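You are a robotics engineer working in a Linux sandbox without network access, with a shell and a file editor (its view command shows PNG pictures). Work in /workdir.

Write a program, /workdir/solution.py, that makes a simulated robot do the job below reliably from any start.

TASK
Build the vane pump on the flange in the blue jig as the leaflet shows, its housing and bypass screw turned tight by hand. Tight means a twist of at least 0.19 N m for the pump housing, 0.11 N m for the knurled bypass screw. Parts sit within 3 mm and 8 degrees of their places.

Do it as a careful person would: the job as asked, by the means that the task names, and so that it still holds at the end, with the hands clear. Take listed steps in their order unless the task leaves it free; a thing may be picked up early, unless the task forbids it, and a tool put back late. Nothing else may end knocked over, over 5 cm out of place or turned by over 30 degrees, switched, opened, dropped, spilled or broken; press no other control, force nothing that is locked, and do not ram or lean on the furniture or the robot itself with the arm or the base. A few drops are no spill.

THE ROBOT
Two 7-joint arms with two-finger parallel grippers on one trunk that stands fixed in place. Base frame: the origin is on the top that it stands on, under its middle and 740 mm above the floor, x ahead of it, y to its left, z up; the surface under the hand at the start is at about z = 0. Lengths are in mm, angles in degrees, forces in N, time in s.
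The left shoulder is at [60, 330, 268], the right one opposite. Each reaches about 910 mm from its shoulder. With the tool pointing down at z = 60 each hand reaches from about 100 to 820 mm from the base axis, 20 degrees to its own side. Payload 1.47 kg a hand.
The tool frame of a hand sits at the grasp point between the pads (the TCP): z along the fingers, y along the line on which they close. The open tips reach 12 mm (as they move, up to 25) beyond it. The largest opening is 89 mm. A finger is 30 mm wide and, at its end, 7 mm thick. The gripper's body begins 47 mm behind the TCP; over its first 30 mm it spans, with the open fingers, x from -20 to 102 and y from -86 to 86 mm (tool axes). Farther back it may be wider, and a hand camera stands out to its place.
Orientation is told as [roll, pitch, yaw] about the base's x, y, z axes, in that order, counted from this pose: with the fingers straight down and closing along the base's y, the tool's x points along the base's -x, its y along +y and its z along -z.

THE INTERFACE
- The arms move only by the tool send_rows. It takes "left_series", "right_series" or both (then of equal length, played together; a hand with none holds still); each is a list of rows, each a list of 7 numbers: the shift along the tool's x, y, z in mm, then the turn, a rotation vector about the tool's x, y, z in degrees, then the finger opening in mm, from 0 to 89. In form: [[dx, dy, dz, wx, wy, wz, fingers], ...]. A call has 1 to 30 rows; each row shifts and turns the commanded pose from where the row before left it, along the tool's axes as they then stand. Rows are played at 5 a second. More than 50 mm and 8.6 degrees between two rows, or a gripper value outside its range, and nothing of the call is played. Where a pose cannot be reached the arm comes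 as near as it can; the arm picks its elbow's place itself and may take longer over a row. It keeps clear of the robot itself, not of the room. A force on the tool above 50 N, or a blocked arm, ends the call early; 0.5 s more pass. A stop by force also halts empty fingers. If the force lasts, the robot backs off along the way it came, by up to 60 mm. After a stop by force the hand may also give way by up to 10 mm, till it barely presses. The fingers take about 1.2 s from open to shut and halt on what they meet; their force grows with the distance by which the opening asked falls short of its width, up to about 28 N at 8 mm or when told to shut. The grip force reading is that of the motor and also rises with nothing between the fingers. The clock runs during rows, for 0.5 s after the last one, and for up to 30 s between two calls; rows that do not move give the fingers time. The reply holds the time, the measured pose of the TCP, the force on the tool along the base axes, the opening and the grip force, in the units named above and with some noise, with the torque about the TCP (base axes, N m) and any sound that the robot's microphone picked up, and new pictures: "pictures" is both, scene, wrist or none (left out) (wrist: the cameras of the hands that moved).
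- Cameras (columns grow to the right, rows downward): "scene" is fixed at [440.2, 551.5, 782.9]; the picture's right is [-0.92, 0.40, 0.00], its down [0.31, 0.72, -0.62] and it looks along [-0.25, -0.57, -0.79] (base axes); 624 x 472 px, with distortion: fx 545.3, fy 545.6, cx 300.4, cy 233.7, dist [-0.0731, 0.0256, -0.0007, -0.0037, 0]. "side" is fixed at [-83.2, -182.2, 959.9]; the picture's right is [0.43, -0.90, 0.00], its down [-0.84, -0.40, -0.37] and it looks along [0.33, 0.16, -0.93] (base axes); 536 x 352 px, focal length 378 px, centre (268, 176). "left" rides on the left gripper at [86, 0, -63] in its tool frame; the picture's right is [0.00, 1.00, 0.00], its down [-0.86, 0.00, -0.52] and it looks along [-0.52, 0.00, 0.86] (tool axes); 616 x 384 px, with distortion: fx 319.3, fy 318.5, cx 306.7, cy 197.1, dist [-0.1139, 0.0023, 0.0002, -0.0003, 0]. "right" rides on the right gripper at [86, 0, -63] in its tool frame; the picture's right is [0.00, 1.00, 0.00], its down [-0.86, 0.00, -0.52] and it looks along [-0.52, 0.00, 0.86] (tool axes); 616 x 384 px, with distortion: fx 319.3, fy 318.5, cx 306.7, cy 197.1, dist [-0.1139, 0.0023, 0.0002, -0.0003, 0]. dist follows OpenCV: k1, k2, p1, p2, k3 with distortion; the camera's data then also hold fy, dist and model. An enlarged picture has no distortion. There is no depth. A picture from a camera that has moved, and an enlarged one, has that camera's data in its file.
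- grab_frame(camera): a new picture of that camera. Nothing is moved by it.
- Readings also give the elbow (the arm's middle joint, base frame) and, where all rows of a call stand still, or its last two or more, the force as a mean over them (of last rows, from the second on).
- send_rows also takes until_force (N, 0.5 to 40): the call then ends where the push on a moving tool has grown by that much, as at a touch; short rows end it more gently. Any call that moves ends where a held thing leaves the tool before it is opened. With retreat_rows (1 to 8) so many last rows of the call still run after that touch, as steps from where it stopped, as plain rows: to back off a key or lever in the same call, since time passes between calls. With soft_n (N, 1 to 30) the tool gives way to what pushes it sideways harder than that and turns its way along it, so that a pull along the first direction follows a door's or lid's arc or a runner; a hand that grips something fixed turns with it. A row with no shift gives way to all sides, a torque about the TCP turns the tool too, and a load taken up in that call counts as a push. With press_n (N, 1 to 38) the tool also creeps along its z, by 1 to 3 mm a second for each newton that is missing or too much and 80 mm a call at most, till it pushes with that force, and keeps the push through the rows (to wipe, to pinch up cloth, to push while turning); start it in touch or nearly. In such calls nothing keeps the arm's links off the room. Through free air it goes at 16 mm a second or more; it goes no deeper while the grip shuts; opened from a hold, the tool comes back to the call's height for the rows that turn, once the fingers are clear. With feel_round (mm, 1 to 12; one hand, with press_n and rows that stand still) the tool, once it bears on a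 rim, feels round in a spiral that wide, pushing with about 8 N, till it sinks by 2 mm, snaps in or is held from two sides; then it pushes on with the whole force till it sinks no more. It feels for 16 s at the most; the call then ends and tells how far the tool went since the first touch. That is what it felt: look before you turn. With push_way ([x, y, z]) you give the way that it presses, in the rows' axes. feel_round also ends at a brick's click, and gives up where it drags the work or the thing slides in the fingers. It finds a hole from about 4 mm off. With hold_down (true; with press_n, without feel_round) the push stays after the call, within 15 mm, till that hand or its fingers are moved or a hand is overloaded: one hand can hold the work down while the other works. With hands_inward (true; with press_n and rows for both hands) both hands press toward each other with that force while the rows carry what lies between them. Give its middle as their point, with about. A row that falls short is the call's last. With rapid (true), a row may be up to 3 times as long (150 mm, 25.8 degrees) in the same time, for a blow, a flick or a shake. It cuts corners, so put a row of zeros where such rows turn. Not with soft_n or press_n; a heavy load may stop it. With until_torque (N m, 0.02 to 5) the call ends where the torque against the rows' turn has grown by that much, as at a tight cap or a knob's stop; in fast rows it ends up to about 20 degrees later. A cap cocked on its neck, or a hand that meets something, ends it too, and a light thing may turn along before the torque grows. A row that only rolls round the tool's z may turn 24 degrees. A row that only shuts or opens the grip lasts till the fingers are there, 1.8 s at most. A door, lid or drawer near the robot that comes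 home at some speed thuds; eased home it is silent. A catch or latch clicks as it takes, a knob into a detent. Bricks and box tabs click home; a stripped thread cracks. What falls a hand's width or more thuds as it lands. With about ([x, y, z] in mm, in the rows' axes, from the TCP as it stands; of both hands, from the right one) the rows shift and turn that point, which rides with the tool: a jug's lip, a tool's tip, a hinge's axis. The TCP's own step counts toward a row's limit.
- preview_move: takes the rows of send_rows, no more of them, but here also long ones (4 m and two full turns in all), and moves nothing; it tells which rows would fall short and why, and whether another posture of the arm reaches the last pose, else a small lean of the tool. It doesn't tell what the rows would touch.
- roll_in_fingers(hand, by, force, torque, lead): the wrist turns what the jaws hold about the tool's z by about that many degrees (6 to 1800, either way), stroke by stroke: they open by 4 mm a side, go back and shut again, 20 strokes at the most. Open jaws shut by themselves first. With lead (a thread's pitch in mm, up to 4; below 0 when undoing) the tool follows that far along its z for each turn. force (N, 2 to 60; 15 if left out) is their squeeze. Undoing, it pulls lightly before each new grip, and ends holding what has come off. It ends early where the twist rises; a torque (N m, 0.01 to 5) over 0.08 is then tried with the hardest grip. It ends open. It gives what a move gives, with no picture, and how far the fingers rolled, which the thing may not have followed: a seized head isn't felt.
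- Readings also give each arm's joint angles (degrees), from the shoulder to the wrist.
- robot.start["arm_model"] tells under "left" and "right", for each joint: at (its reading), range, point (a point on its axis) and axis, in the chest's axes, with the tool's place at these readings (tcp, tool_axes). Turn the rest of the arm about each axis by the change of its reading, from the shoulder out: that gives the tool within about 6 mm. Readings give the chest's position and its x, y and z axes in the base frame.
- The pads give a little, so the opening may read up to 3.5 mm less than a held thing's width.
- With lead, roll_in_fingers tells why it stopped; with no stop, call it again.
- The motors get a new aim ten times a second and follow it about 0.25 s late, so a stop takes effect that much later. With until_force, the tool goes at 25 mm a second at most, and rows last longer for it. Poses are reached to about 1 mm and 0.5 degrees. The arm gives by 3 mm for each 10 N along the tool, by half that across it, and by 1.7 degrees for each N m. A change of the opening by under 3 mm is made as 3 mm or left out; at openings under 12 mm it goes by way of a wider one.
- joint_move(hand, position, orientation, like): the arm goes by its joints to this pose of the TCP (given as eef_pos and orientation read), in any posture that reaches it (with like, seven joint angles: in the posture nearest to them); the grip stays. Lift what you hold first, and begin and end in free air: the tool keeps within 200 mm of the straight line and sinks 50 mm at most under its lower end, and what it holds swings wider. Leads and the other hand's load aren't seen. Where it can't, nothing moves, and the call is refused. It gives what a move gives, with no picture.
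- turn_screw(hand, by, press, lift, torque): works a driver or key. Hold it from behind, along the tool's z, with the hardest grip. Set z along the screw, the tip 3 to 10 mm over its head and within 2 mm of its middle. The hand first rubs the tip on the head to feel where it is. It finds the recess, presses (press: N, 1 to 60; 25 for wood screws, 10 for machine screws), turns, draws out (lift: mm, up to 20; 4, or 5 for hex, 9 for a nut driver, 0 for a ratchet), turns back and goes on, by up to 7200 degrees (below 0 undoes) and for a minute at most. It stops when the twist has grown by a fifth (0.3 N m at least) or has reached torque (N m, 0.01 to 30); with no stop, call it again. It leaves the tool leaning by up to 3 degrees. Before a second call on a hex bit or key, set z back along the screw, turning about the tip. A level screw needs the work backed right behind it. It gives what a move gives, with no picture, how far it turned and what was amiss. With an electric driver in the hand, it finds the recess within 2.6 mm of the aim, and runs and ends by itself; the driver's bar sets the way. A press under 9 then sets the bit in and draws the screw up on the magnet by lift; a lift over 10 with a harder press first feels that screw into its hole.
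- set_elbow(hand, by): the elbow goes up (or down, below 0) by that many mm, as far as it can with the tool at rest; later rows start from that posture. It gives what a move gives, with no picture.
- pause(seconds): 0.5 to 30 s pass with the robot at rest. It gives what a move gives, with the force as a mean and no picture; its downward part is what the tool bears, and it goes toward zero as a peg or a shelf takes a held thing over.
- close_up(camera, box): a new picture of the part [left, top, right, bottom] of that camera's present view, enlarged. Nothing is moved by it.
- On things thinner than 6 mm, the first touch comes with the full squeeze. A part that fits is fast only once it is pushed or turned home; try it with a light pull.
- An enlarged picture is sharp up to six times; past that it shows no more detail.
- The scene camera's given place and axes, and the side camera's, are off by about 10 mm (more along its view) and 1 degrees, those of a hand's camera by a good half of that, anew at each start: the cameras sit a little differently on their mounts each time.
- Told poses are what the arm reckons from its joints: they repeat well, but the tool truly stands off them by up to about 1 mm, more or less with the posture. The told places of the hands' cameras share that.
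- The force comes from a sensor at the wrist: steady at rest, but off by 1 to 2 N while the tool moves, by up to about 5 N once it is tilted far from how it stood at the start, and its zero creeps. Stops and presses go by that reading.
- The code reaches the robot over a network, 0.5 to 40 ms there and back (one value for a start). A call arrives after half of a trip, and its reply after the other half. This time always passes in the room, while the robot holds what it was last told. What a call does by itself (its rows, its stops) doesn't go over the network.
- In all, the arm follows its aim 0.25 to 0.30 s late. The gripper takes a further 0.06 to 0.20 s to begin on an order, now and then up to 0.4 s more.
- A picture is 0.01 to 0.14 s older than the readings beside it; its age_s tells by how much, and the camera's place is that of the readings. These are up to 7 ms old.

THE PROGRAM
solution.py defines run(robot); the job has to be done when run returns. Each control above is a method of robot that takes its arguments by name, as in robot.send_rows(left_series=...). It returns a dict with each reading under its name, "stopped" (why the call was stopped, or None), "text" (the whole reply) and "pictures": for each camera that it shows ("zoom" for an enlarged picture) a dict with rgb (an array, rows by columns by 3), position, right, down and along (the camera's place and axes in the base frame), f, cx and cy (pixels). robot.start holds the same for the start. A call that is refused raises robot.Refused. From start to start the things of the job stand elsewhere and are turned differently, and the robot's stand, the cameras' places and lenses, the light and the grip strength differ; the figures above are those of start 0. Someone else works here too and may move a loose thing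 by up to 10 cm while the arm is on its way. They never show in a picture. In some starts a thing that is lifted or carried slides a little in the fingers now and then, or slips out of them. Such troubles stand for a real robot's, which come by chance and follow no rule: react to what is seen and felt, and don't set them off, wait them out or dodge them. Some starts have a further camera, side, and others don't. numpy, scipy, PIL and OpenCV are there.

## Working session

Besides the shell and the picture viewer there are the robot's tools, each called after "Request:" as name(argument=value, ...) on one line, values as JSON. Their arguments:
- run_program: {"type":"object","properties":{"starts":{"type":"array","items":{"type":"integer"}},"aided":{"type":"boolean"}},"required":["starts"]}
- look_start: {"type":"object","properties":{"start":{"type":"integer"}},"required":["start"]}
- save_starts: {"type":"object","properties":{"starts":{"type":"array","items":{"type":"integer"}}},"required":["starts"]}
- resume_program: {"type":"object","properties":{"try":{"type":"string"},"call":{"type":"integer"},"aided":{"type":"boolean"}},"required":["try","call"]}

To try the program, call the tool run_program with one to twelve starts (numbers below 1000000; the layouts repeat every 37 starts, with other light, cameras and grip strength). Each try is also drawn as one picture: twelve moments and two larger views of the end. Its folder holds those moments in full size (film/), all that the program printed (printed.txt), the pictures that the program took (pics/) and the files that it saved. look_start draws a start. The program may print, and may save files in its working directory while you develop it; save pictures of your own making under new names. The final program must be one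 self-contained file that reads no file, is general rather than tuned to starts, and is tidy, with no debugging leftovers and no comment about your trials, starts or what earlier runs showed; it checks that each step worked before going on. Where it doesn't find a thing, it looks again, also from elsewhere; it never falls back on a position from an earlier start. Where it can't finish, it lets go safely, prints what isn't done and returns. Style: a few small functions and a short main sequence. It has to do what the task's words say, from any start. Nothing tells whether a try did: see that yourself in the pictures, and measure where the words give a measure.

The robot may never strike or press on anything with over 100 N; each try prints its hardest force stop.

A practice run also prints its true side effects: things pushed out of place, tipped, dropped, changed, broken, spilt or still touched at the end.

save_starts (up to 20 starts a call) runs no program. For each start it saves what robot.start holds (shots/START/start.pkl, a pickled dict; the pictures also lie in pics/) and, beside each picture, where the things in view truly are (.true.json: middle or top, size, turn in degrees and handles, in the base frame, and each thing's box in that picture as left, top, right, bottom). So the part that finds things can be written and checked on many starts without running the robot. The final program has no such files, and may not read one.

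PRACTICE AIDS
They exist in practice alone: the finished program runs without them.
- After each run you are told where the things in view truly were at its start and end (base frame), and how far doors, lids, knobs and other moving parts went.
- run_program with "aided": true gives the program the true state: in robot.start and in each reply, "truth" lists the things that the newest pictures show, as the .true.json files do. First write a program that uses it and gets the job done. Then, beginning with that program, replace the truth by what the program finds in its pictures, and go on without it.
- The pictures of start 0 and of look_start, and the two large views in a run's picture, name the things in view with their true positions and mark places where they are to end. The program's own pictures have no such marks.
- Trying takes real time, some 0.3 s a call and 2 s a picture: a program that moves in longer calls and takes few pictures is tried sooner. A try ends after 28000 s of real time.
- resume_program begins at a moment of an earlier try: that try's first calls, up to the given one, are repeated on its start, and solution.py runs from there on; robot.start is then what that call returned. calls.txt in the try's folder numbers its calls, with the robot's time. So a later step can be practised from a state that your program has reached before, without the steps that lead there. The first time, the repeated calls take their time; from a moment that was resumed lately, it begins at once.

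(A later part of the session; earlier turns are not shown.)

View /workdir/pics/m25.png

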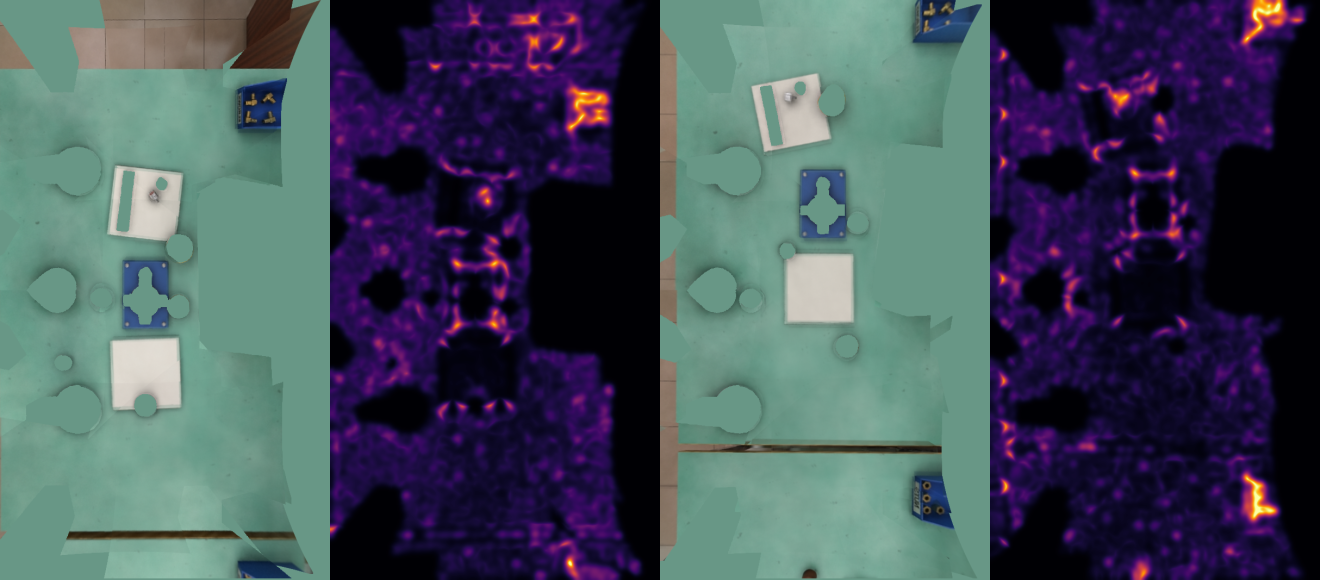

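```bash
cd /workdir && ls && wc -l src/*.py && cat src/a_geom.py src/b_kin.py
```

```text
bak
dev.py
head_t.py
kin0.py
lib0.py
m_all.py
m_jig.py
m_parts.py
m_reach.py
mont.py
pics
runs
shots
show.py
solution.py
src
start0
summ.py
t1.py
t2.py
t3.py
tail_mech.py
tail_mech2.py
tail_screw.py
truth.py
   87 src/a_geom.py
  122 src/b_kin.py
   58 src/c_view.py
  139 src/d_fit.py
  121 src/e_parts.py
  149 src/f_arm.py
   88 src/g_find.py
  764 total
"""Builds the vane pump: end plate, rotor, cam ring, four vanes, end plate, housing, bypass screw.

Poses are 4 x 4 matrices in the base frame, in mm and degrees; most helpers also take stacks of them.
"""
from collections import namedtuple

import cv2
import numpy as np
from scipy import ndimage, signal
from scipy.spatial.transform import Rotation

inv, norm = np.linalg.inv, np.linalg.norm
HERE = np.eye(4)


class Trouble(Exception):
    """A step did not work."""


def check(condition, complaint):
    if not condition:
        raise Trouble(complaint)


# ---------------------------------------------------------------- poses

def shift(x=0.0, y=0.0, z=0.0):
    offset = np.stack(np.broadcast_arrays(x, y, z), -1)
    pose = np.tile(np.eye(4), offset.shape[:-1] + (1, 1))
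    pose[..., :3, 3] = offset
    return pose


def spin(axis, degrees):
    angle = np.radians(degrees)
    i, j = {'x': (1, 2), 'y': (2, 0), 'z': (0, 1)}[axis]
    pose = shift(0 * angle)
    pose[..., i, i] = pose[..., j, j] = np.cos(angle)
    pose[..., j, i], pose[..., i, j] = np.sin(angle), -np.sin(angle)
    return pose


def make_pose(position, rotation):
    pose = shift(*np.transpose(position))
    pose[..., :3, :3] = rotation
    return pose


def from_step(step):
    """The pose given by a shift and a rotation vector."""
    return make_pose(step[..., :3], Rotation.from_rotvec(step[..., 3:], degrees=True).as_matrix())


def moved(pose, frame, step):
    """The pose after a step along and about the axes of the frame."""
    return frame @ from_step(step) @ inv(frame) @ pose


def step_between(start, end):
    """The shift and rotation vector from start to end, in the axes of start."""
    change = inv(start) @ end
    return np.r_[change[:3, 3], Rotation.from_matrix(change[:3, :3]).as_rotvec(degrees=True)]


def place_points(pose, points):
    return np.asarray(points, float) @ np.swapaxes(pose[..., :3, :3], -1, -2) + pose[..., None, :3, 3]


def lean(pose):
    """The angle between the pose's z and straight up."""
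    return np.degrees(np.arccos(np.clip(pose[..., 2, 2], -1, 1)))


def heading(vector):
    return np.degrees(np.arctan2(vector[..., 1], vector[..., 0]))


def wrap(angle, period=360):
    return (angle + period / 2) % period - period / 2


def unit(vector):
    return vector / (norm(vector, axis=-1, keepdims=True) + 1e-12)


def combinations(*values):
    return [axis.ravel() for axis in np.meshgrid(*values, indexing='ij')]


# ---------------------------------------------------------------- the robot's shape and reach

Solid = namedtuple('Solid', 'pose half corner')
SIDES = {'left': 1, 'right': -1}
JOINT_LOW = np.array([-175, -116, -175, -3, -175, -95, -175])
JOINT_HIGH = np.array([175, 118, 175, 181, 175, 178, 175])
FINGERS_DOWN = spin('y', 180)
SEEDS = np.random.default_rng(0).uniform([-90, -100, -120, 40, -150, -20, -175], [170, 60, 120, 175, 150, 140, 175],
                                         (60, 7))
SEEDS = np.vstack([SEEDS, np.transpose(combinations([0, 90], -15, [-40, 40], 168, [-150, 150], -28, [-120, 0, 120]))])
LINK_BALLS = [np.array(balls, float) for balls in (
    [(0, 0, z, 48) for z in range(-240, 1, 40)],
    [(0, 45, 0, 50), (0, 88, 0, 52), (0, 85, 55, 52), (0, 45, 110, 52), (0, 0, 150, 48), (0, 0, 195, 48)],
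    [(-40, 0, -55, 48), (0, 0, 0, 50)],
    [(0, -75, 0, 48), (-35, -70, 45, 48), (-70, -35, 90, 48), (-77, 0, 135, 44), (-77, 0, 180, 42)],
    [(0, 0, -125, 42), (0, 35, -85, 42), (0, 52, -45, 38), (0, 52, 0, 38)],
    [(0, 0, 0, 42), (-40, 0, 0, 48), (-76, 0, -10, 46), (-76, 0, 35, 44), (-76, 0, 75, 42)])]


def block(pose, length, width, bottom, top, corner=0):
    return Solid(pose @ shift(z=(bottom + top) / 2), np.array([length, width, top - bottom]) / 2, corner)


def drum(pose, radius, bottom, top):
    return block(pose, 2 * radius, 2 * radius, bottom, top, radius)


def hull_points(solid):
    angle, level = combinations(np.radians(np.arange(10, 360, 20)), np.linspace(-1, 1, 7))
    ways = np.c_[np.cos(angle), np.sin(angle)]
    rim = np.sign(ways) * (solid.half[:2] - solid.corner) + ways * solid.corner
    return place_points(solid.pose, np.c_[rim, level * solid.half[2]])


ROOM = [block(HERE, 4000, 4000, -100, 0), block(shift(1250), 1000, 4000, 0, 2000)]
FIXED_SOLIDS = [drum(HERE, 52, 0, 60), drum(HERE, 40, 0, 100), block(shift(-15), 195, 64, 80, 115),
                drum(shift(z=110) @ spin('y', -14), 24, 0, 640), drum(shift(-120), 70, 700, 1100),
                drum(shift(60, 330), 64, 0, 12), drum(shift(60, -330), 64, 0, 12),
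                block(shift(0, 330), 80, 60, 0, 70), block(shift(0, -330), 80, 60, 0, 70)]
COLUMNS = [drum(shift(60, y), 50, 0, 320) for y in (330, -330)]


def gap_to_solids(balls, solids):
    """The least gap between each set of balls (x, y, z, radius) and the solids."""
    gap = np.full(balls.shape[:-2], 1000.0)
    for solid in solids:
        beyond = abs(place_points(inv(solid.pose), balls[..., :3])) - solid.half
        across = beyond[..., :2] + solid.corner
        across = norm(np.maximum(across, 0), axis=-1) + np.minimum(across.max(-1), 0) - solid.corner
        above = beyond[..., 2]
        distance = np.where((across > 0) & (above > 0), np.hypot(across, above), np.maximum(across, above))
        gap = np.minimum(gap, (distance - balls[..., 3]).min(-1))
    return gap


def gap_between_balls(first, second):
    first, second = first[..., :, None, :], second[..., None, :, :]
    return (norm(first[..., :3] - second[..., :3], axis=-1) - first[..., 3] - second[..., 3]).min((-1, -2))


def place_balls(pose, balls):
    middles = place_points(pose, balls[:, :3])
    return np.concatenate([middles, np.broadcast_to(balls[:, 3:], middles.shape[:-1] + (1,))], -1)


def tip_reach(opening):
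    """How far the finger tips stand beyond the TCP; the fingers swing on links."""
    return np.sqrt(54.8 ** 2 - (opening / 2 - 9) ** 2) - 29.3


def hand_balls(opening):
    tip, pad = tip_reach(opening), opening / 2
    half = [(x, pad + 3.5, tip - 3.5, 3.5) for x in (-12, -4, 4, 12)]
    half += [(x, pad + 7, tip - back, 7) for x in (-8, 8) for back in (17, 29, 42)]
    half += [(0, pad + 15, tip - 57, 13), (0, pad + 31, tip - 80, 13), (0, 29, -73, 27), (0, 15, -110, 36)]
    half += [(x, y, -55, 8) for x in (-16, 16) for y in (15, 45)]
    middle = [(0, 0, -73, 27), (0, 0, -145, 40), (97, 0, -82, 22), (65, 0, -110, 14), (-42, 0, -102, 27)]
    return np.vstack([half, np.array(half) * [1, -1, 1, 1], middle])


def link_frames(side, joints):
    """The frames of the six links and of the tool."""
    sign = -SIDES[side]
    angle = np.moveaxis(joints * np.array([sign, 1, sign, 1, sign, 1, sign]), -1, 0)
    frames = [shift(60, -330 * sign, 268) @ spin('z', angle[0])]
    for link in (spin('y', angle[1]), spin('z', angle[2]) @ shift(52.5, 0, 293), spin('y', angle[3]),
                 shift(-77.5, 0, 342.5) @ spin('z', angle[4]), spin('y', angle[5]),
                 shift(-76, 0, 246.8) @ spin('z', angle[6] + 180)):
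        frames.append(frames[-1] @ link)
    return frames


def link_balls(side, frames):
    return [place_balls(frame, balls * [1, -SIDES[side], 1, 1]) for frame, balls in zip(frames, LINK_BALLS)]


def jacobian(side, frames):
    """The tool's shift (in units of 300 mm) and turn for a turn of each joint."""
    axes = np.stack([frame[..., :3, 1] if k % 2 else -SIDES[side] * frame[..., :3, 2]
                     for k, frame in enumerate(frames)], -2)
    points = np.stack([frames[k][..., :3, 3] for k in (0, 0, 0, 3, 4, 4, 6)], -2)
    return np.swapaxes(np.concatenate([np.cross(axes, points[..., 6:, :] - points) / 300, axes], -1), -1, -2)


def solve_joints(side, pose, seeds):
    """The postures that the seeds lead to with the tool at the pose, and which of them got there."""
    joints = np.array(seeds, float).reshape(-1, 7)
    for _ in range(30):
        frames = link_frames(side, joints)
        turn = Rotation.from_matrix(pose[:3, :3] @ np.swapaxes(frames[6][:, :3, :3], 1, 2)).as_rotvec()
        error = np.c_[(pose[:3, 3] - frames[6][:, :3, 3]) / 300, turn]
        if abs(error).max() < 1e-4:
            break
        rates = jacobian(side, frames)
        back = np.swapaxes(rates, 1, 2)
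        step = np.degrees(back @ np.linalg.solve(rates @ back + 1e-3 * np.eye(6), error[..., None]))[..., 0]
        joints = np.clip(joints + step / np.maximum(1, abs(step).max(1, keepdims=True) / 25),
                         JOINT_LOW + 2, JOINT_HIGH - 2)
    return joints, norm(error, axis=1) < 1e-3
```

```bash
cd /workdir && cat src/c_view.py src/d_fit.py
```

```text
# ---------------------------------------------------------------- pictures

class View:
    """A picture with its camera; error is how the camera truly stands off its told pose."""

    def __init__(self, picture, error=HERE, arms=()):
        self.rgb = np.ascontiguousarray(picture['rgb'], np.uint8)
        self.tones = np.log(self.rgb.astype(np.float32) + 30)
        axes = Rotation.from_matrix(np.c_[picture['right'], picture['down'], picture['along']]).as_matrix()
        self.told = make_pose(picture['position'], axes)
        self.pose = self.told @ error
        self.focal = np.array([picture['f'], picture.get('fy', picture['f'])])
        self.centre = np.array([picture['cx'], picture['cy']]) - 0.5
        self.size = np.array(self.rgb.shape[1::-1])
        self.dist = picture.get('dist', (0, 0))
        self.field = edge_field(cv2.pyrDown(self.tones))
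        self.arms = list(arms)

    def project(self, points):
        """The pixels of points in the base frame; points far out of sight land far outside."""
        local = (points - self.pose[:3, 3]) @ self.pose[:3, :3]
        flat = local[..., :2] / np.maximum(local[..., 2:], 1e-3)
        spread = np.minimum(flat[..., :1] ** 2 + flat[..., 1:] ** 2, 2.2)
        return flat * (1 + self.dist[0] * spread + self.dist[1] * spread ** 2) * self.focal + self.centre

    def shows(self, points, border=0):
        pixels = self.project(points)
        return ((pixels >= border) & (pixels <= self.size - 1 - border)).all(-1)

    def pixels_per_mm(self, point):
        return self.focal[0] / max((point - self.pose[:3, 3]) @ self.pose[:3, 2], 1)

    def sample(self, image, points):
        """The values of an image of this view's size at a grid of points."""
        return cv2.remap(image, self.project(points).astype(np.float32), None, cv2.INTER_LINEAR)

    def tints(self):
        """Each pixel's redness, brightness and blueness, counted from those of the bench's green mat."""
        tints = self.tones - self.tones[..., 1:2] * np.float32([1, 0, 1])
        mat = (tints[..., 0] <= np.percentile(tints[..., 0], 30)) & (tints[..., 2] < 0.1)
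        return tints - np.median(tints[mat], 0) if mat.any() else tints

    def clear_of(self, solids):
        """An image that is 1 where neither the solids nor the robot's arms stand in the way."""
        clear = np.ones(self.rgb.shape[:2], np.float32)
        for points in [hull_points(solid) for solid in solids + self.arms]:
            points = points[(points - self.pose[:3, 3]) @ self.pose[:3, 2] > 20]
            if len(points):
                cv2.fillConvexPoly(clear, cv2.convexHull(np.int32(self.project(points))), 0)
        return cv2.erode(clear, np.ones((5, 5)), borderValue=0)


def edge_field(tones, faint=0.02):
    """The edges of a picture as complex numbers: at twice the angle of their normal, and 1 long where they are clear."""
    smooth = cv2.GaussianBlur(tones, None, 0.7)
    field = ((cv2.Sobel(smooth, -1, 1, 0, scale=1 / 8) + 1j * cv2.Sobel(smooth, -1, 0, 1, scale=1 / 8)) ** 2).sum(-1)
    return field / (0.5 * abs(field) + 0.5 * cv2.dilate(abs(field), np.ones((3, 3))) + faint ** 2)

# ---------------------------------------------------------------- fitting known shapes to pictures

Shape = namedtuple('Shape', 'edges solids barrels')


def arc(radius, z, x=0, y=0, span=(0, 360), pitch=3):
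    """Edge samples, each a point and its tangent."""
    count = max(int(np.radians(span[1] - span[0]) * radius / pitch), int((span[1] - span[0]) / 24), 1)
    angle = np.radians(span[0] + (span[1] - span[0]) * (np.arange(count) + 0.5) / count)
    cos, sin = np.cos(angle), np.sin(angle)
    return np.c_[x + radius * cos, y + radius * sin, z + 0 * cos, -sin, cos, 0 * cos]


def lines(*corners, pitch=2):
    samples = []
    for start, end in zip(np.array(corners, float), np.array(corners[1:], float)):
        count = max(int(norm(end - start) / pitch), 2)
        points = np.linspace(start, end, count + 2)[1:-1]
        samples.append(np.c_[points, np.tile(unit(end - start), (count, 1))])
    return np.vstack(samples)


def rectangle(length, width, z, x=0, y=0, pitch=2):
    return lines(*[(x + i * length / 2, y + j * width / 2, z) for i, j in ((1, 1), (-1, 1), (-1, -1), (1, -1), (1, 1))],
                 pitch=pitch)


def place_edges(pose, edges):
    return np.concatenate([place_points(pose, edges[:, :3]), edges[:, 3:] @ np.swapaxes(pose[..., :3, :3], -1, -2)], -1)


def all_round(times, *edges):
    return np.vstack(place_edges(spin('z', np.arange(times) * 360 / times), np.vstack(edges)))


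def place_solids(pose, solids):
    return [solid._replace(pose=pose @ solid.pose) for solid in solids]


def in_plain_sight(points, eye, solids):
    steps = np.r_[1.5, 3, np.arange(5, 110, 3.5), 120, 135][:, None]
    rays = points[:, None] + unit(eye - points)[:, None] * steps
    return gap_to_solids(np.concatenate([rays, 0 * rays[..., :1]], -1), solids) > -0.3


def visible_edges(shape, pose, view, cover=()):
    """The shape's edges, with the outlines of its barrels, that neither the shape nor the cover hides."""
    eye = (inv(pose) @ view.pose)[:3, 3]
    edges = [shape.edges]
    for x, radius, bottom, top in shape.barrels:
        aside = np.degrees(np.arccos(min(radius / np.hypot(eye[0] - x, eye[1]), 1)))
        for angle in heading(eye - [x, 0, 0]) + np.array([aside, -aside] if aside > 45 else []):
            edges.append(place_edges(shift(x) @ spin('z', angle), lines((radius, 0, bottom), (radius, 0, top))))
    edges = np.vstack(edges)
    edges = edges[view.shows(place_points(pose, edges[:, :3]), 4)]
    edges = edges[abs((unit(eye - edges[:, :3]) * edges[:, 3:]).sum(1)) < 0.96]
    return edges[in_plain_sight(edges[:, :3], eye, shape.solids + place_solids(inv(pose), cover))]


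def edge_pixels(view, edges):
    """The pixels of edge samples, and the edges' normals there."""
    pixels = view.project(edges[..., :3])
    return pixels, unit(view.project(edges[..., :3] + 0.1 * edges[..., 3:]) - pixels)[..., ::-1] * [1, -1]


def find_edges(view, edges, reach):
    """For edge samples, the nearest strong edge within reach (pixels): its place, its normal and whether it is there."""
    pixels, normals = edge_pixels(view, edges)
    across = np.arange(-int(reach) - 5, int(reach) + 6, dtype=float)
    grid = (pixels[:, None, None] + across[:, None, None] * normals[:, None, None]
            + np.arange(-2, 3)[:, None] * (normals[:, ::-1] * [1, -1])[:, None, None])
    strips = cv2.remap(view.tones, grid.reshape(len(edges), -1, 2).astype(np.float32), None, cv2.INTER_LINEAR,
                       borderMode=cv2.BORDER_REPLICATE).reshape(*grid.shape[:3], 3).mean(2)
    slope = norm(ndimage.gaussian_filter1d(strips, 1, axis=1, order=1), axis=2)
    before, here, after = slope[:, :-2], slope[:, 1:-1], slope[:, 2:]
    offsets = across[1:-1] + 0.5 * (before - after) / np.minimum(before - 2 * here + after, -1e-9)
    merit = np.sqrt(here) * np.exp(-(offsets / reach) ** 2)
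    merit *= (here >= before) & (here > after) & (here > 0.012) & (abs(offsets) <= reach)
    offset = np.take_along_axis(offsets, merit.argmax(1)[:, None], 1)
    return pixels + offset * normals, normals, merit.max(1) > 0


def match_edges(shape, pose, view, reach, cover=()):
    """Gives the share of edges found within reach (mm), and a function of the pose that gives their misses in mm."""
    edges = visible_edges(shape, pose, view, cover)
    if len(edges) < 10:
        return 0, lambda trial: np.zeros(0)
    scale = view.pixels_per_mm(place_points(pose, edges[:, :3]).mean(0))
    pixels, normals, found = find_edges(view, place_edges(pose, edges), max(reach * scale, 1.5))
    points, pixels, normals = edges[found, :3], pixels[found], normals[found]
    return found.mean(), lambda trial: ((view.project(place_points(trial, points)) - pixels) * normals).sum(1) / scale


def robust_fit(misses, start, leeway, reach):
    """Moves the values to where the misses are least; the values themselves spread about zero by the leeway."""
    base = misses(start)
    slopes = np.array([(misses(start + nudge) - base) / 1e-3 for nudge in 1e-3 * np.eye(len(start))]).T
    stiffness, change = np.diag(1 / np.square(leeway)), 0 * start
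    for _ in range(4):
        weighted = slopes.T / (1 + ((base + slopes @ change) / (0.3 * reach)) ** 2) / (0.3 + 0.4 * reach) ** 2
        change = -np.linalg.solve(weighted @ slopes + stiffness, weighted @ base + stiffness @ start)
    return start + change


def refine(shape, pose, frame, views, leeway, cover=(), reach=2):
    """Fits the shape's edges to the views by a step in the frame; gives its pose and the share of edges seen there."""
    step = np.zeros(6)
    for reach in np.geomspace(reach, 0.4, 8):
        shares, misses = zip(*[match_edges(shape, moved(pose, frame, step), view, reach, cover) for view in views])
        step = robust_fit(lambda trial: np.concatenate([miss(moved(pose, frame, trial)) for miss in misses]),
                          step, leeway, reach)
    return moved(pose, frame, step), np.mean(shares)


def agreement(view, edges, blur):
    """How well each set of edge samples agrees with the view's edges, these blurred by so many mm."""
    sigma = blur * view.pixels_per_mm(edges[0, 0, :3]) / 2
    field = cv2.GaussianBlur(np.dstack([view.field.real, view.field.imag]), None, sigma)
    pixels, normals = edge_pixels(view, edges)
    seen = cv2.remap(field, np.float32(pixels / 2), None, cv2.INTER_LINEAR)
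    return ((seen @ [1, 1j]) * (normals @ [1, -1j]) ** 2).real.mean(1)


def search(shape, pose, frame, views, spread, cover=()):
    """Looks for the shape within a spread of steps in the frame; gives its score and its pose."""
    sights = [(view, visible_edges(shape, pose, view, cover)) for view in views]
    sights = [(view, edges[::len(edges) // 150 + 1]) for view, edges in sights if len(edges) > 10]
    if not sights:
        return 0, pose
    random, spread = np.random.default_rng(0), np.array(spread, float)
    steps = random.triangular(-1, 0, 1, (1500, 6)) * spread
    for blur in np.geomspace(2.5, 0.4, 7):
        scores = np.mean([agreement(view, place_edges(moved(pose, frame, steps), edges), blur)
                          for view, edges in sights], 0)
        best = steps[np.argsort(-scores)[:20]]
        nudges = random.normal(size=(400, 6)) * np.minimum(spread / 3, blur * np.repeat([0.5, 2], 3))
        steps = np.vstack([best, np.clip(best.repeat(20, 0) + nudges, -spread, spread)])
    return scores.max(), moved(pose, frame, best[0])
```

```bash
cd /workdir && cat src/e_parts.py src/f_arm.py src/g_find.py
```

```text
# ---------------------------------------------------------------- the things of the job

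Kind = namedtuple('Kind', 'name shape outline tint height width turns rests', defaults=[[HERE]])
PIN_X, PORT_X, BOARD_TOP = 24.4, 72, 8
BLUE, WHITE, CARBON, STEEL = (0.05, -0.55, 0.33), (0.32, 0.24, 0.06), (0.3, -0.65, 0.12), (0.27, -0.1, 0.06)
BRONZE, BRASS = (0.56, -0.37, -0.23), (0.46, -0.05, -0.34)


def mirrored(*edges):
    return np.vstack([np.vstack(edges), np.vstack(edges) * [1, -1, 1, 1, -1, 1]])


def on_its_side(height, width):
    return shift(z=width / 2) @ spin('x', 90) @ shift(z=-height / 2)


JIG_PLATE = rectangle(185.2, 124, 10.5, 17.4, pitch=5)
JIG = Kind('jig', Shape(
    np.vstack([JIG_PLATE, arc(28.4, 44.5), arc(40, 25.3), arc(39, 26.9), arc(2.55, 83.6),
               arc(15.9, 32, PORT_X, pitch=2), arc(6.5, 32, PORT_X), arc(5.4, 30.9, PORT_X),
               all_round(2, arc(1.2, 80.7, PIN_X), rectangle(19.6, 20.5, 31, 0, 47.5, pitch=4)),
               mirrored(lines((38, 12.1, 28.6), (58, 12.1, 28.6)))]),
    [block(shift(17.4), 186, 124, 0, 10.5), drum(HERE, 39.5, 0, 25), drum(HERE, 34, 0, 32), drum(HERE, 28.5, 0, 43.5),
     drum(shift(PORT_X), 15.7, 0, 30.5), block(shift(3), 130, 24, 0, 27.5), block(HERE, 21, 116, 0, 30),
     drum(shift(0, 49), 6, 0, 35), drum(shift(0, -49), 6, 0, 35), block(spin('z', 45), 8, 8, 0, 74),
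     drum(HERE, 3.5, 0, 83), drum(shift(PIN_X), 2, 0, 80.5), drum(shift(-PIN_X), 2, 0, 80.5)],
    [(PIN_X, 2, 44, 80), (-PIN_X, 2, 44, 80), (0, 3.5, 75, 82)]),
    outline=JIG_PLATE, tint=BLUE, height=84, width=170, turns=1)

BOARD_EDGE = rectangle(189, 189, BOARD_TOP, pitch=4)
BOARD = Kind('kitting board', Shape(BOARD_EDGE, [block(HERE, 190, 190, 0, BOARD_TOP)], []),
             outline=BOARD_EDGE, tint=WHITE, height=BOARD_TOP, width=210, turns=4)
RACK = BOARD._replace(name='rack', shape=Shape(
    BOARD_EDGE, [block(shift(-54), 27, 160, 0, 18), drum(shift(39, -60), 12.5, 0, 23)], []))
POCKETS = shift(-54, np.array([60, 20, -20, -60]), BOARD_TOP)

LEAFLET_FOOT = lines((60, 210, 2), (-96, 210, 2), (-96, -210, 2), (60, -210, 2), pitch=5)
LEAFLET = Kind('leaflet', Shape(
    lines((57, 210, 265), (-96, 210, 2), (-96, -210, 2), (57, -210, 265), pitch=5),
    [block(shift(-101) @ spin('y', 30) @ shift(85), 170, 440, -20, 315)], []),
    outline=LEAFLET_FOOT, tint=WHITE, height=265, width=380, turns=1)

PLATE_FACE = np.vstack([arc(28.25, 9), arc(7, 9), all_round(
    2, arc(12.5, 9, span=(55, 125), pitch=1.2), arc(18, 9, span=(55, 125), pitch=1.2),
    mirrored(lines((7.2, 10.2, 9), (10.3, 14.7, 9), pitch=1)))])
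PLATE = Kind('end plate', Shape(
    np.vstack([PLATE_FACE, arc(28.65, 0.3), all_round(2, arc(3.2, 9, PIN_X), arc(2.4, 8.2, PIN_X))]),
    [drum(HERE, 28.6, 0, 8.2)], [(0, 28.7, 1, 8)]),
    outline=PLATE_FACE, tint=CARBON, height=9, width=57.3, turns=2)

RING_FACE = np.vstack([arc(28.2, 22.4), arc(20.4, 22.4)])
RING = Kind('cam ring', Shape(
    np.vstack([RING_FACE, arc(28.5, 0.3), all_round(2, arc(3.1, 22.4, PIN_X), arc(2.4, 21.6, PIN_X))]),
    [drum(HERE, 28.5, 0.3, 21.6)], [(0, 28.7, 1, 21)]),
    outline=RING_FACE, tint=BRONZE, height=22.4, width=57.3, turns=2)

ROTOR_FACE = np.vstack([rectangle(8.7, 8.7, 21.4, pitch=1.5), all_round(
    4, arc(18.2, 21.8, span=(10, 80), pitch=2),
    lines((17.8, 2.45, 21.6), (7.25, 2.45, 21.6), (7.25, -2.45, 21.6), (17.8, -2.45, 21.6), pitch=1.4))])
ROTOR = Kind('rotor', Shape(
    np.vstack([ROTOR_FACE, all_round(4, arc(18.3, 0.3, span=(10, 80)))]), [drum(HERE, 18.2, 0.3, 21.4)], []),
    outline=ROTOR_FACE, tint=STEEL, height=22, width=36.6, turns=4)

VANE = Kind('vane', Shape(
    np.vstack([rectangle(10.6, 3.6, 21.7, pitch=1), rectangle(10.6, 3.6, 0.3, pitch=1),
               all_round(2, mirrored(lines((5.3, 1.8, 0), (5.3, 1.8, 22), pitch=1)))]),
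    [block(HERE, 10.8, 3.8, 0.3, 21.7)], []),
    outline=rectangle(11, 22, 4), tint=CARBON, height=22, width=11, turns=2, rests=[HERE, on_its_side(22, 4)])

HOUSING = Kind('housing', Shape(
    np.vstack([arc(31.45, 55.2), arc(33.45, 53.1), arc(33.4, 0.5),
               all_round(6, lines((17.5, 0, 69.2), (8.75, 15.15, 69.2), pitch=1.2))]),
    [drum(HERE, 33.3, 0.5, 53), drum(HERE, 31.3, 1, 55), drum(HERE, 17, 1, 69)], [(0, 33.5, 1, 52)]),
    outline=arc(32.5, 54), tint=BRASS, height=69.2, width=66.9, turns=6)

SCREW = Kind('bypass screw', Shape(
    np.vstack([arc(8, 30.5, pitch=1), arc(12.2, 30.2, pitch=2), arc(12.2, 14.1, pitch=1.5), arc(4, 0.2, pitch=1)]),
    [drum(HERE, 12.2, 14.2, 30.1), drum(HERE, 4.2, 0.2, 14)], [(0, 12.3, 14, 30), (0, 4.6, 0, 14)]),
    outline=np.vstack([rectangle(24, 16, 12, 0, -7), rectangle(10, 16, 12, 0, -7), rectangle(9.2, 14, 12, 0, 8)]),
    tint=STEEL, height=30.5, width=24.5, turns=24, rests=[on_its_side(30.5, 24.4), HERE])


class Thing:
    def __init__(self, kind, pose, fitted=False):
        self.kind, self.pose, self.fitted = kind, pose, fitted

    def middle(self):
        return (self.pose @ shift(z=self.kind.height / 2))[:3, 3]

    def radius(self):
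        return np.hypot(self.kind.width, self.kind.height) / 2

    def solids(self):
        return place_solids(self.pose, self.kind.shape.solids)


class Bench:
    """What is known of the things on the bench; room that has not been seen yet counts as taken."""

    def __init__(self):
        self.things = []

    def loose(self, kind):
        return [thing for thing in self.things if thing.kind is kind and not thing.fitted]

    def solids(self, without=None):
        solids = ROOM + FIXED_SOLIDS
        if not self.loose(LEAFLET):
            solids.append(block(shift(400) @ spin('y', 30) @ shift(150), 300, 1000, -100, 310))
        return solids + [solid for thing in self.things if thing is not without for solid in thing.solids()]

    def solids_near(self, point, distance, without=None):
        return [solid for solid in self.solids(without) + COLUMNS
                if gap_to_solids(np.array([[*point, distance]]), [solid]) < 0]

    def cover(self):
        """What is known to stand on the bench, but for the flat things that parts may lie on."""
        solids = [solid for thing in self.things for solid in thing.solids()]
        return FIXED_SOLIDS + COLUMNS + [solid for solid in solids if solid.half[0] < 10 * solid.half[2]]

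# ---------------------------------------------------------------- moving an arm

STILL = np.zeros(6)
CAMERA_MOUNT = shift(86, 0, -63) @ spin('y', -31) @ spin('z', 90)
EASY_JOINTS = np.array([50, -25, -15, 125, -5, 70, 0])


class Arm:
    def __init__(self, robot, side, bench):
        self.robot, self.side, self.bench = robot, side, bench
        self.other = None
        self.opening = 89
        self.load = np.zeros((0, 4))
        self.camera_error = np.eye(4)
        self.read(robot.start)
        self.aim = self.pose
        self.lens = View(robot.start['pictures'][side])
        self.mount = inv(self.pose) @ self.lens.told

    def read(self, reply):
        turn = Rotation.from_euler('xyz', reply[f'{self.side}_orientation'], degrees=True).as_matrix()
        self.pose = make_pose(reply[f'{self.side}_eef_pos'], turn) @ FINGERS_DOWN
        self.joints = np.array(reply[f'{self.side}_joint angles'], float)
        self.force = np.array(reply[f'{self.side}_wrist_force'], float)
        self.moment = np.array(reply[f'{self.side}_moment'], float)
        self.width = reply[f'{self.side}_grip_width']
        return reply['stopped']

    def picture(self):
        return View(self.robot.grab_frame(camera=self.side)['pictures'][self.side], self.camera_error)

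    def close_up(self, point, radius):
        """An enlarged picture of what lies within the radius of the point."""
        self.lens.pose = self.pose @ self.mount @ self.camera_error
        half = np.clip(radius * self.lens.pixels_per_mm(point), 20, self.lens.size[1] / 2 - 1)
        middle = np.clip(self.lens.project(point), half, self.lens.size - 1 - half)
        box = [int(value) for value in np.r_[middle - half, middle + half]]
        return View(self.robot.close_up(camera=self.side, box=box)['pictures']['zoom'], self.camera_error)

    def send(self, steps, **options):
        rows = [[*map(float, step), float(self.opening)] for step in steps]
        for first in range(0, len(rows), 30):
            stopped = self.read(self.robot.send_rows(**{f'{self.side}_series': rows[first:first + 30]}, **options))
            if stopped:
                return stopped
        return None

    def move(self, goal, speed=100, **options):
        """Goes straight to the goal at a speed in mm a second; tells why it stopped early, if it did."""
        start, step = self.aim, step_between(self.aim, goal)
        count = int(max(norm(step[:3]) * 5 / speed, norm(step[3:]) / 8)) + 1
        way = [from_step(step * k / count) for k in range(count + 1)]
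        stopped = self.send([step_between(*pair) for pair in zip(way, way[1:])] + [STILL], **options)
        share = step_between(start, self.pose)[:3] @ step[:3] / max(step[:3] @ step[:3], 1e-6)
        self.aim = start @ from_step(step * share) if stopped else goal
        if abs(step_between(self.aim, self.pose)).max() > 4:
            self.aim = self.pose
        return stopped

    def set_opening(self, opening):
        self.opening = opening
        self.send([STILL] * 3)

    def gaps(self, joints, with_hand=True):
        """For each posture, its gap to the room and the other arm, and its gap to the arm's own links."""
        frames = link_frames(self.side, joints)
        links = link_balls(self.side, frames)
        hand = place_balls(frames[6], np.vstack([hand_balls(self.width), self.load]))
        other = np.vstack(link_balls(self.other.side, link_frames(self.other.side, self.other.joints))
                          + [place_balls(self.other.pose, np.array([(0, 0, -10, 65), (20, 0, -85, 100)]))])
        own = np.minimum(gap_between_balls(np.concatenate(links[4:] + [hand], -2), np.concatenate(links[:2], -2)),
                         gap_between_balls(hand, links[4]) + 10)
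        room = gap_to_solids(np.concatenate(links[1:] + [hand] * with_hand, -2), self.bench.solids())
        return np.minimum(room, gap_between_balls(np.concatenate(links[1:] + [hand], -2), other)), own

    def ease(self, joints):
        """1 for postures with room to move in every way, 0 or less for those with none."""
        frames = link_frames(self.side, joints)
        room, own = self.gaps(joints, with_hand=False)
        margin = np.minimum(joints - JOINT_LOW, JOINT_HIGH - joints) / [15, 15, 15, 12, 15, 15, 25]
        agility = np.linalg.svd(jacobian(self.side, frames), compute_uv=False)[:, -1]
        return np.min([(room - 8) / 30, (own - 13) / 30, margin.min(-1) - 0.2, (agility - 0.08) / 0.2,
                       (frames[2][:, 2, 3] - 250) / 150], 0).clip(max=1)

    def posture_for(self, poses):
        """The best posture at the first pose from which the tool can go straight through the rest, and its ease."""
        joints = np.vstack([self.joints, SEEDS])
        ease = np.ones(len(joints))
        for pose in poses[::-1]:
            joints, solved = solve_joints(self.side, pose, joints)
            if not solved.any():
                return None, 0
            joints = joints[solved]
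            ease = np.minimum(ease[solved], self.ease(joints))
        best = np.argmax(ease - norm(joints - self.joints, axis=1) / 1500 - norm((joints - EASY_JOINTS)[:, :6], axis=1) / 700)
        return (joints[best], ease[best]) if ease[best] > 0 else (None, 0)

    def way_is_free(self, start, end):
        share = np.linspace(0, 1, int(abs(end - start).max() / 3) + 3)
        room, own = self.gaps(start + share[:, None] * (end - start))
        from_ends = np.minimum(share, 1 - share) * abs(end - start).max()
        nearer = np.where(share < 0.5, 0, -1)
        return ((room > np.minimum(room[nearer] - 3 + from_ends, 25)) & (own > np.minimum(own[nearer] - 3, 25))).all()

    def way_to(self, goal):
        """Postures that lead to the goal by free, straight joint moves."""
        if self.way_is_free(self.joints, goal):
            return [self.joints, goal]
        random = np.random.default_rng(0)
        middles = (self.joints + goal) / 2 + random.normal(size=(400, 7)) * np.linspace(8, 70, 400)[:, None]
        middles = np.clip(middles, JOINT_LOW + 10, JOINT_HIGH - 10)
        room, own = self.gaps(middles)
        for middle in middles[(room > 40) & (own > 20)]:
            if self.way_is_free(self.joints, middle) and self.way_is_free(middle, goal):
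                return [self.joints, middle, goal]
        raise Trouble(f'the {self.side} arm has no free way')

    def jump(self, goal):
        """A straight joint move, halved until the tool keeps near the straight line and the robot takes it."""
        tools = link_frames(self.side, np.linspace(self.joints, goal, 9))[6]
        path = tools[:, :3, 3]
        swing = norm(path - np.linspace(path[0], path[-1], 9), axis=1).max()
        if swing < 120 and path[:, 2].min() > path[::8, 2].min() - 30:
            angles = Rotation.from_matrix((tools[-1] @ FINGERS_DOWN)[:3, :3]).as_euler('xyz', degrees=True)
            try:
                stopped = self.read(self.robot.joint_move(hand=self.side, position=path[-1].tolist(),
                                                          orientation=angles.tolist(), like=goal.tolist()))
                self.aim = self.pose if stopped else tools[-1]
                return check(not stopped, f'the {self.side} arm was stopped: {stopped}')
            except self.robot.Refused as refusal:
                check(abs(goal - self.joints).max() > 15, f'the {self.side} arm cannot go on: {refusal}')
        self.jump((self.joints + goal) / 2)
        return self.jump(goal)

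    def travel(self, *poses):
        """Goes to the first pose, in a posture that suits the rest as well."""
        goal, _ = self.posture_for(poses)
        if goal is None:
            raise Trouble(f'the {self.side} arm cannot reach {poses[-1][:3, 3].round()}')
        for joints in self.way_to(goal)[1:]:
            self.jump(joints)


def viewing_pose(point, distance, yaw, slant):
    """The tool pose whose camera looks at the point, along the yaw and slanted from straight down."""
    camera = shift(*point) @ spin('z', yaw) @ spin('y', 180 - slant) @ spin('z', 90) @ shift(z=-distance)
    return camera @ inv(CAMERA_MOUNT)



# ---------------------------------------------------------------- finding things

SURVEY = [(370, 130, 0, 0), (90, 130, -130, 15), (200, 470, 90, 10), (390, 420, 0, 5)]
LEVEL = (3, 3, 0.02, 0.02, 0.02, 3)
SURE_SHARE = 0.7


def survey(arms, attempt):
    """Wide pictures of the whole bench, from other places at each attempt."""
    views = []
    offset = np.random.default_rng(attempt).uniform(-70, 70, 3) * min(attempt, 1)
    for arm in arms:
        sign = SIDES[arm.side]
        for x, y, yaw, slant in np.add(SURVEY, [*offset, 0]):
            if arm.look_from(viewing_pose((x, sign * y, 0), height, sign * yaw + turn, slant)
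                             for turn in (0, 90, -90) for height in (380, 440)):
                views.append(arm.picture())
    return views


def plan_view(views, cover, z, cell):
    """The bench from above, sharp at the height z: a grid of points with their edges and tints."""
    x, y = np.meshgrid(np.arange(-150, 760, cell), np.arange(-800, 800, cell))
    points = np.dstack([x, y, z + 0 * x])
    field, tints, weights = np.zeros(x.shape, complex), np.zeros(points.shape), np.full(x.shape, 0.01)
    for view in views:
        rows, columns = np.nonzero(view.shows(points[::8, ::8]))
        part = np.s_[8 * rows.min():8 * rows.max(), 8 * columns.min():8 * columns.max()]
        weight = view.sample(view.clear_of(cover), points[part]) * unit(view.pose[:3, 3] - points[part])[..., 2] ** 6
        field[part] += weight * edge_field(view.sample(view.tones, points[part]))
        tints[part] += weight[..., None] * view.sample(view.tints(), points[part])
        weights[part] += weight
    return points, field / weights, tints / weights[..., None]


def outline_scores(field, outline, cell):
    """How well the outline agrees with the field's edges at each place."""
    half = int(abs(outline[:, :2]).max() / cell) + 4
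    stencil = np.zeros((2 * half + 1, 2 * half + 1), np.complex64)
    np.add.at(stencil, tuple(np.rint(half - outline[:, 1::-1] / cell).astype(int).T),
              -(outline[:, 3:5] @ [1, -1j]) ** 2 / len(outline))
    return signal.fftconvolve(np.complex64(field), ndimage.gaussian_filter(stencil, 0.5), 'same').real


def scan(views, cover, kind, floors=(0, BOARD_TOP)):
    """Spots where a thing of this kind may lie, by its outline and its tint: scores and poses, the best first."""
    cell, spots = 3 if kind.width > 100 else 1.5, []
    yaws = np.arange(0, 360 / (kind.turns if len(kind.rests) == 1 else 1), max(500 / kind.width, 45 - 20 * cell))
    for floor in floors:
        points, field, tints = plan_view(views, cover, floor + kind.outline[0, 2], cell)
        scores = np.array([outline_scores(field, place_edges(spin('z', yaw), kind.outline), cell) for yaw in yaws])
        alike = np.exp(-(((tints - kind.tint) / [0.17, 0.33, 0.17]) ** 2).sum(-1))
        within, around = [ndimage.uniform_filter(alike, int(size * kind.width / cell)) for size in (0.85, 2)]
        merit = scores.max(0) + 0.6 * (within - around)
        for peak in zip(*np.nonzero((merit == ndimage.maximum_filter(merit, 15)) & (merit > 0.2))):
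            spots.append((merit[peak], shift(*points[peak][:2], floor) @ spin('z', yaws[scores[:, *peak].argmax()])))
    distinct = []
    for merit, spot in sorted(spots, key=lambda found: -found[0])[:150]:
        if all(norm((spot - other)[:2, 3]) > max(0.7 * kind.width, 20) for _, other in distinct):
            distinct.append((merit, spot))
    return distinct


def levelled(spot):
    """The spot, set flat on the bench or on a board if it nearly is so."""
    floor = BOARD_TOP * (spot[2, 3] > BOARD_TOP / 2)
    if lean(spot) > 3 or abs(spot[2, 3] - floor) > 1.8:
        return spot
    return shift(*spot[:2, 3], floor) @ spin('z', heading(spot[:3, 0]))


def recognise(kind, spot, views, cover):
    """The pose of a part of this kind near the spot, however it lies, and the share of its edges that is seen."""
    guesses = []
    for rest in kind.rests:
        upright = lean(rest) < 1
        frame = shift(z=(rest @ shift(z=0.8 * kind.height))[2, 3])
        for yaw in np.arange(0, 360 / kind.turns if upright else 360, 45):
            start = shift(*spot[:2, 3], max(spot[2, 3], 5)) @ spin('z', heading(spot[:3, 0]) + yaw)
            guesses.append((*search(kind.shape, start @ rest, start @ frame, views,
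                                    (14, 14, 10, 25, 25 * upright, 30), cover), rest, upright))
    fits = []
    for _, pose, rest, upright in sorted(guesses, key=lambda guess: -guess[0])[:2]:
        pose, share = refine(kind.shape, pose, pose @ inv(rest), views, (3, 3, 3, 5, 5 * upright + 0.01, 5), cover, 1)
        fits.append((levelled(pose @ inv(rest)) @ rest, share))
    return max(fits, key=lambda fit: fit[1])
```

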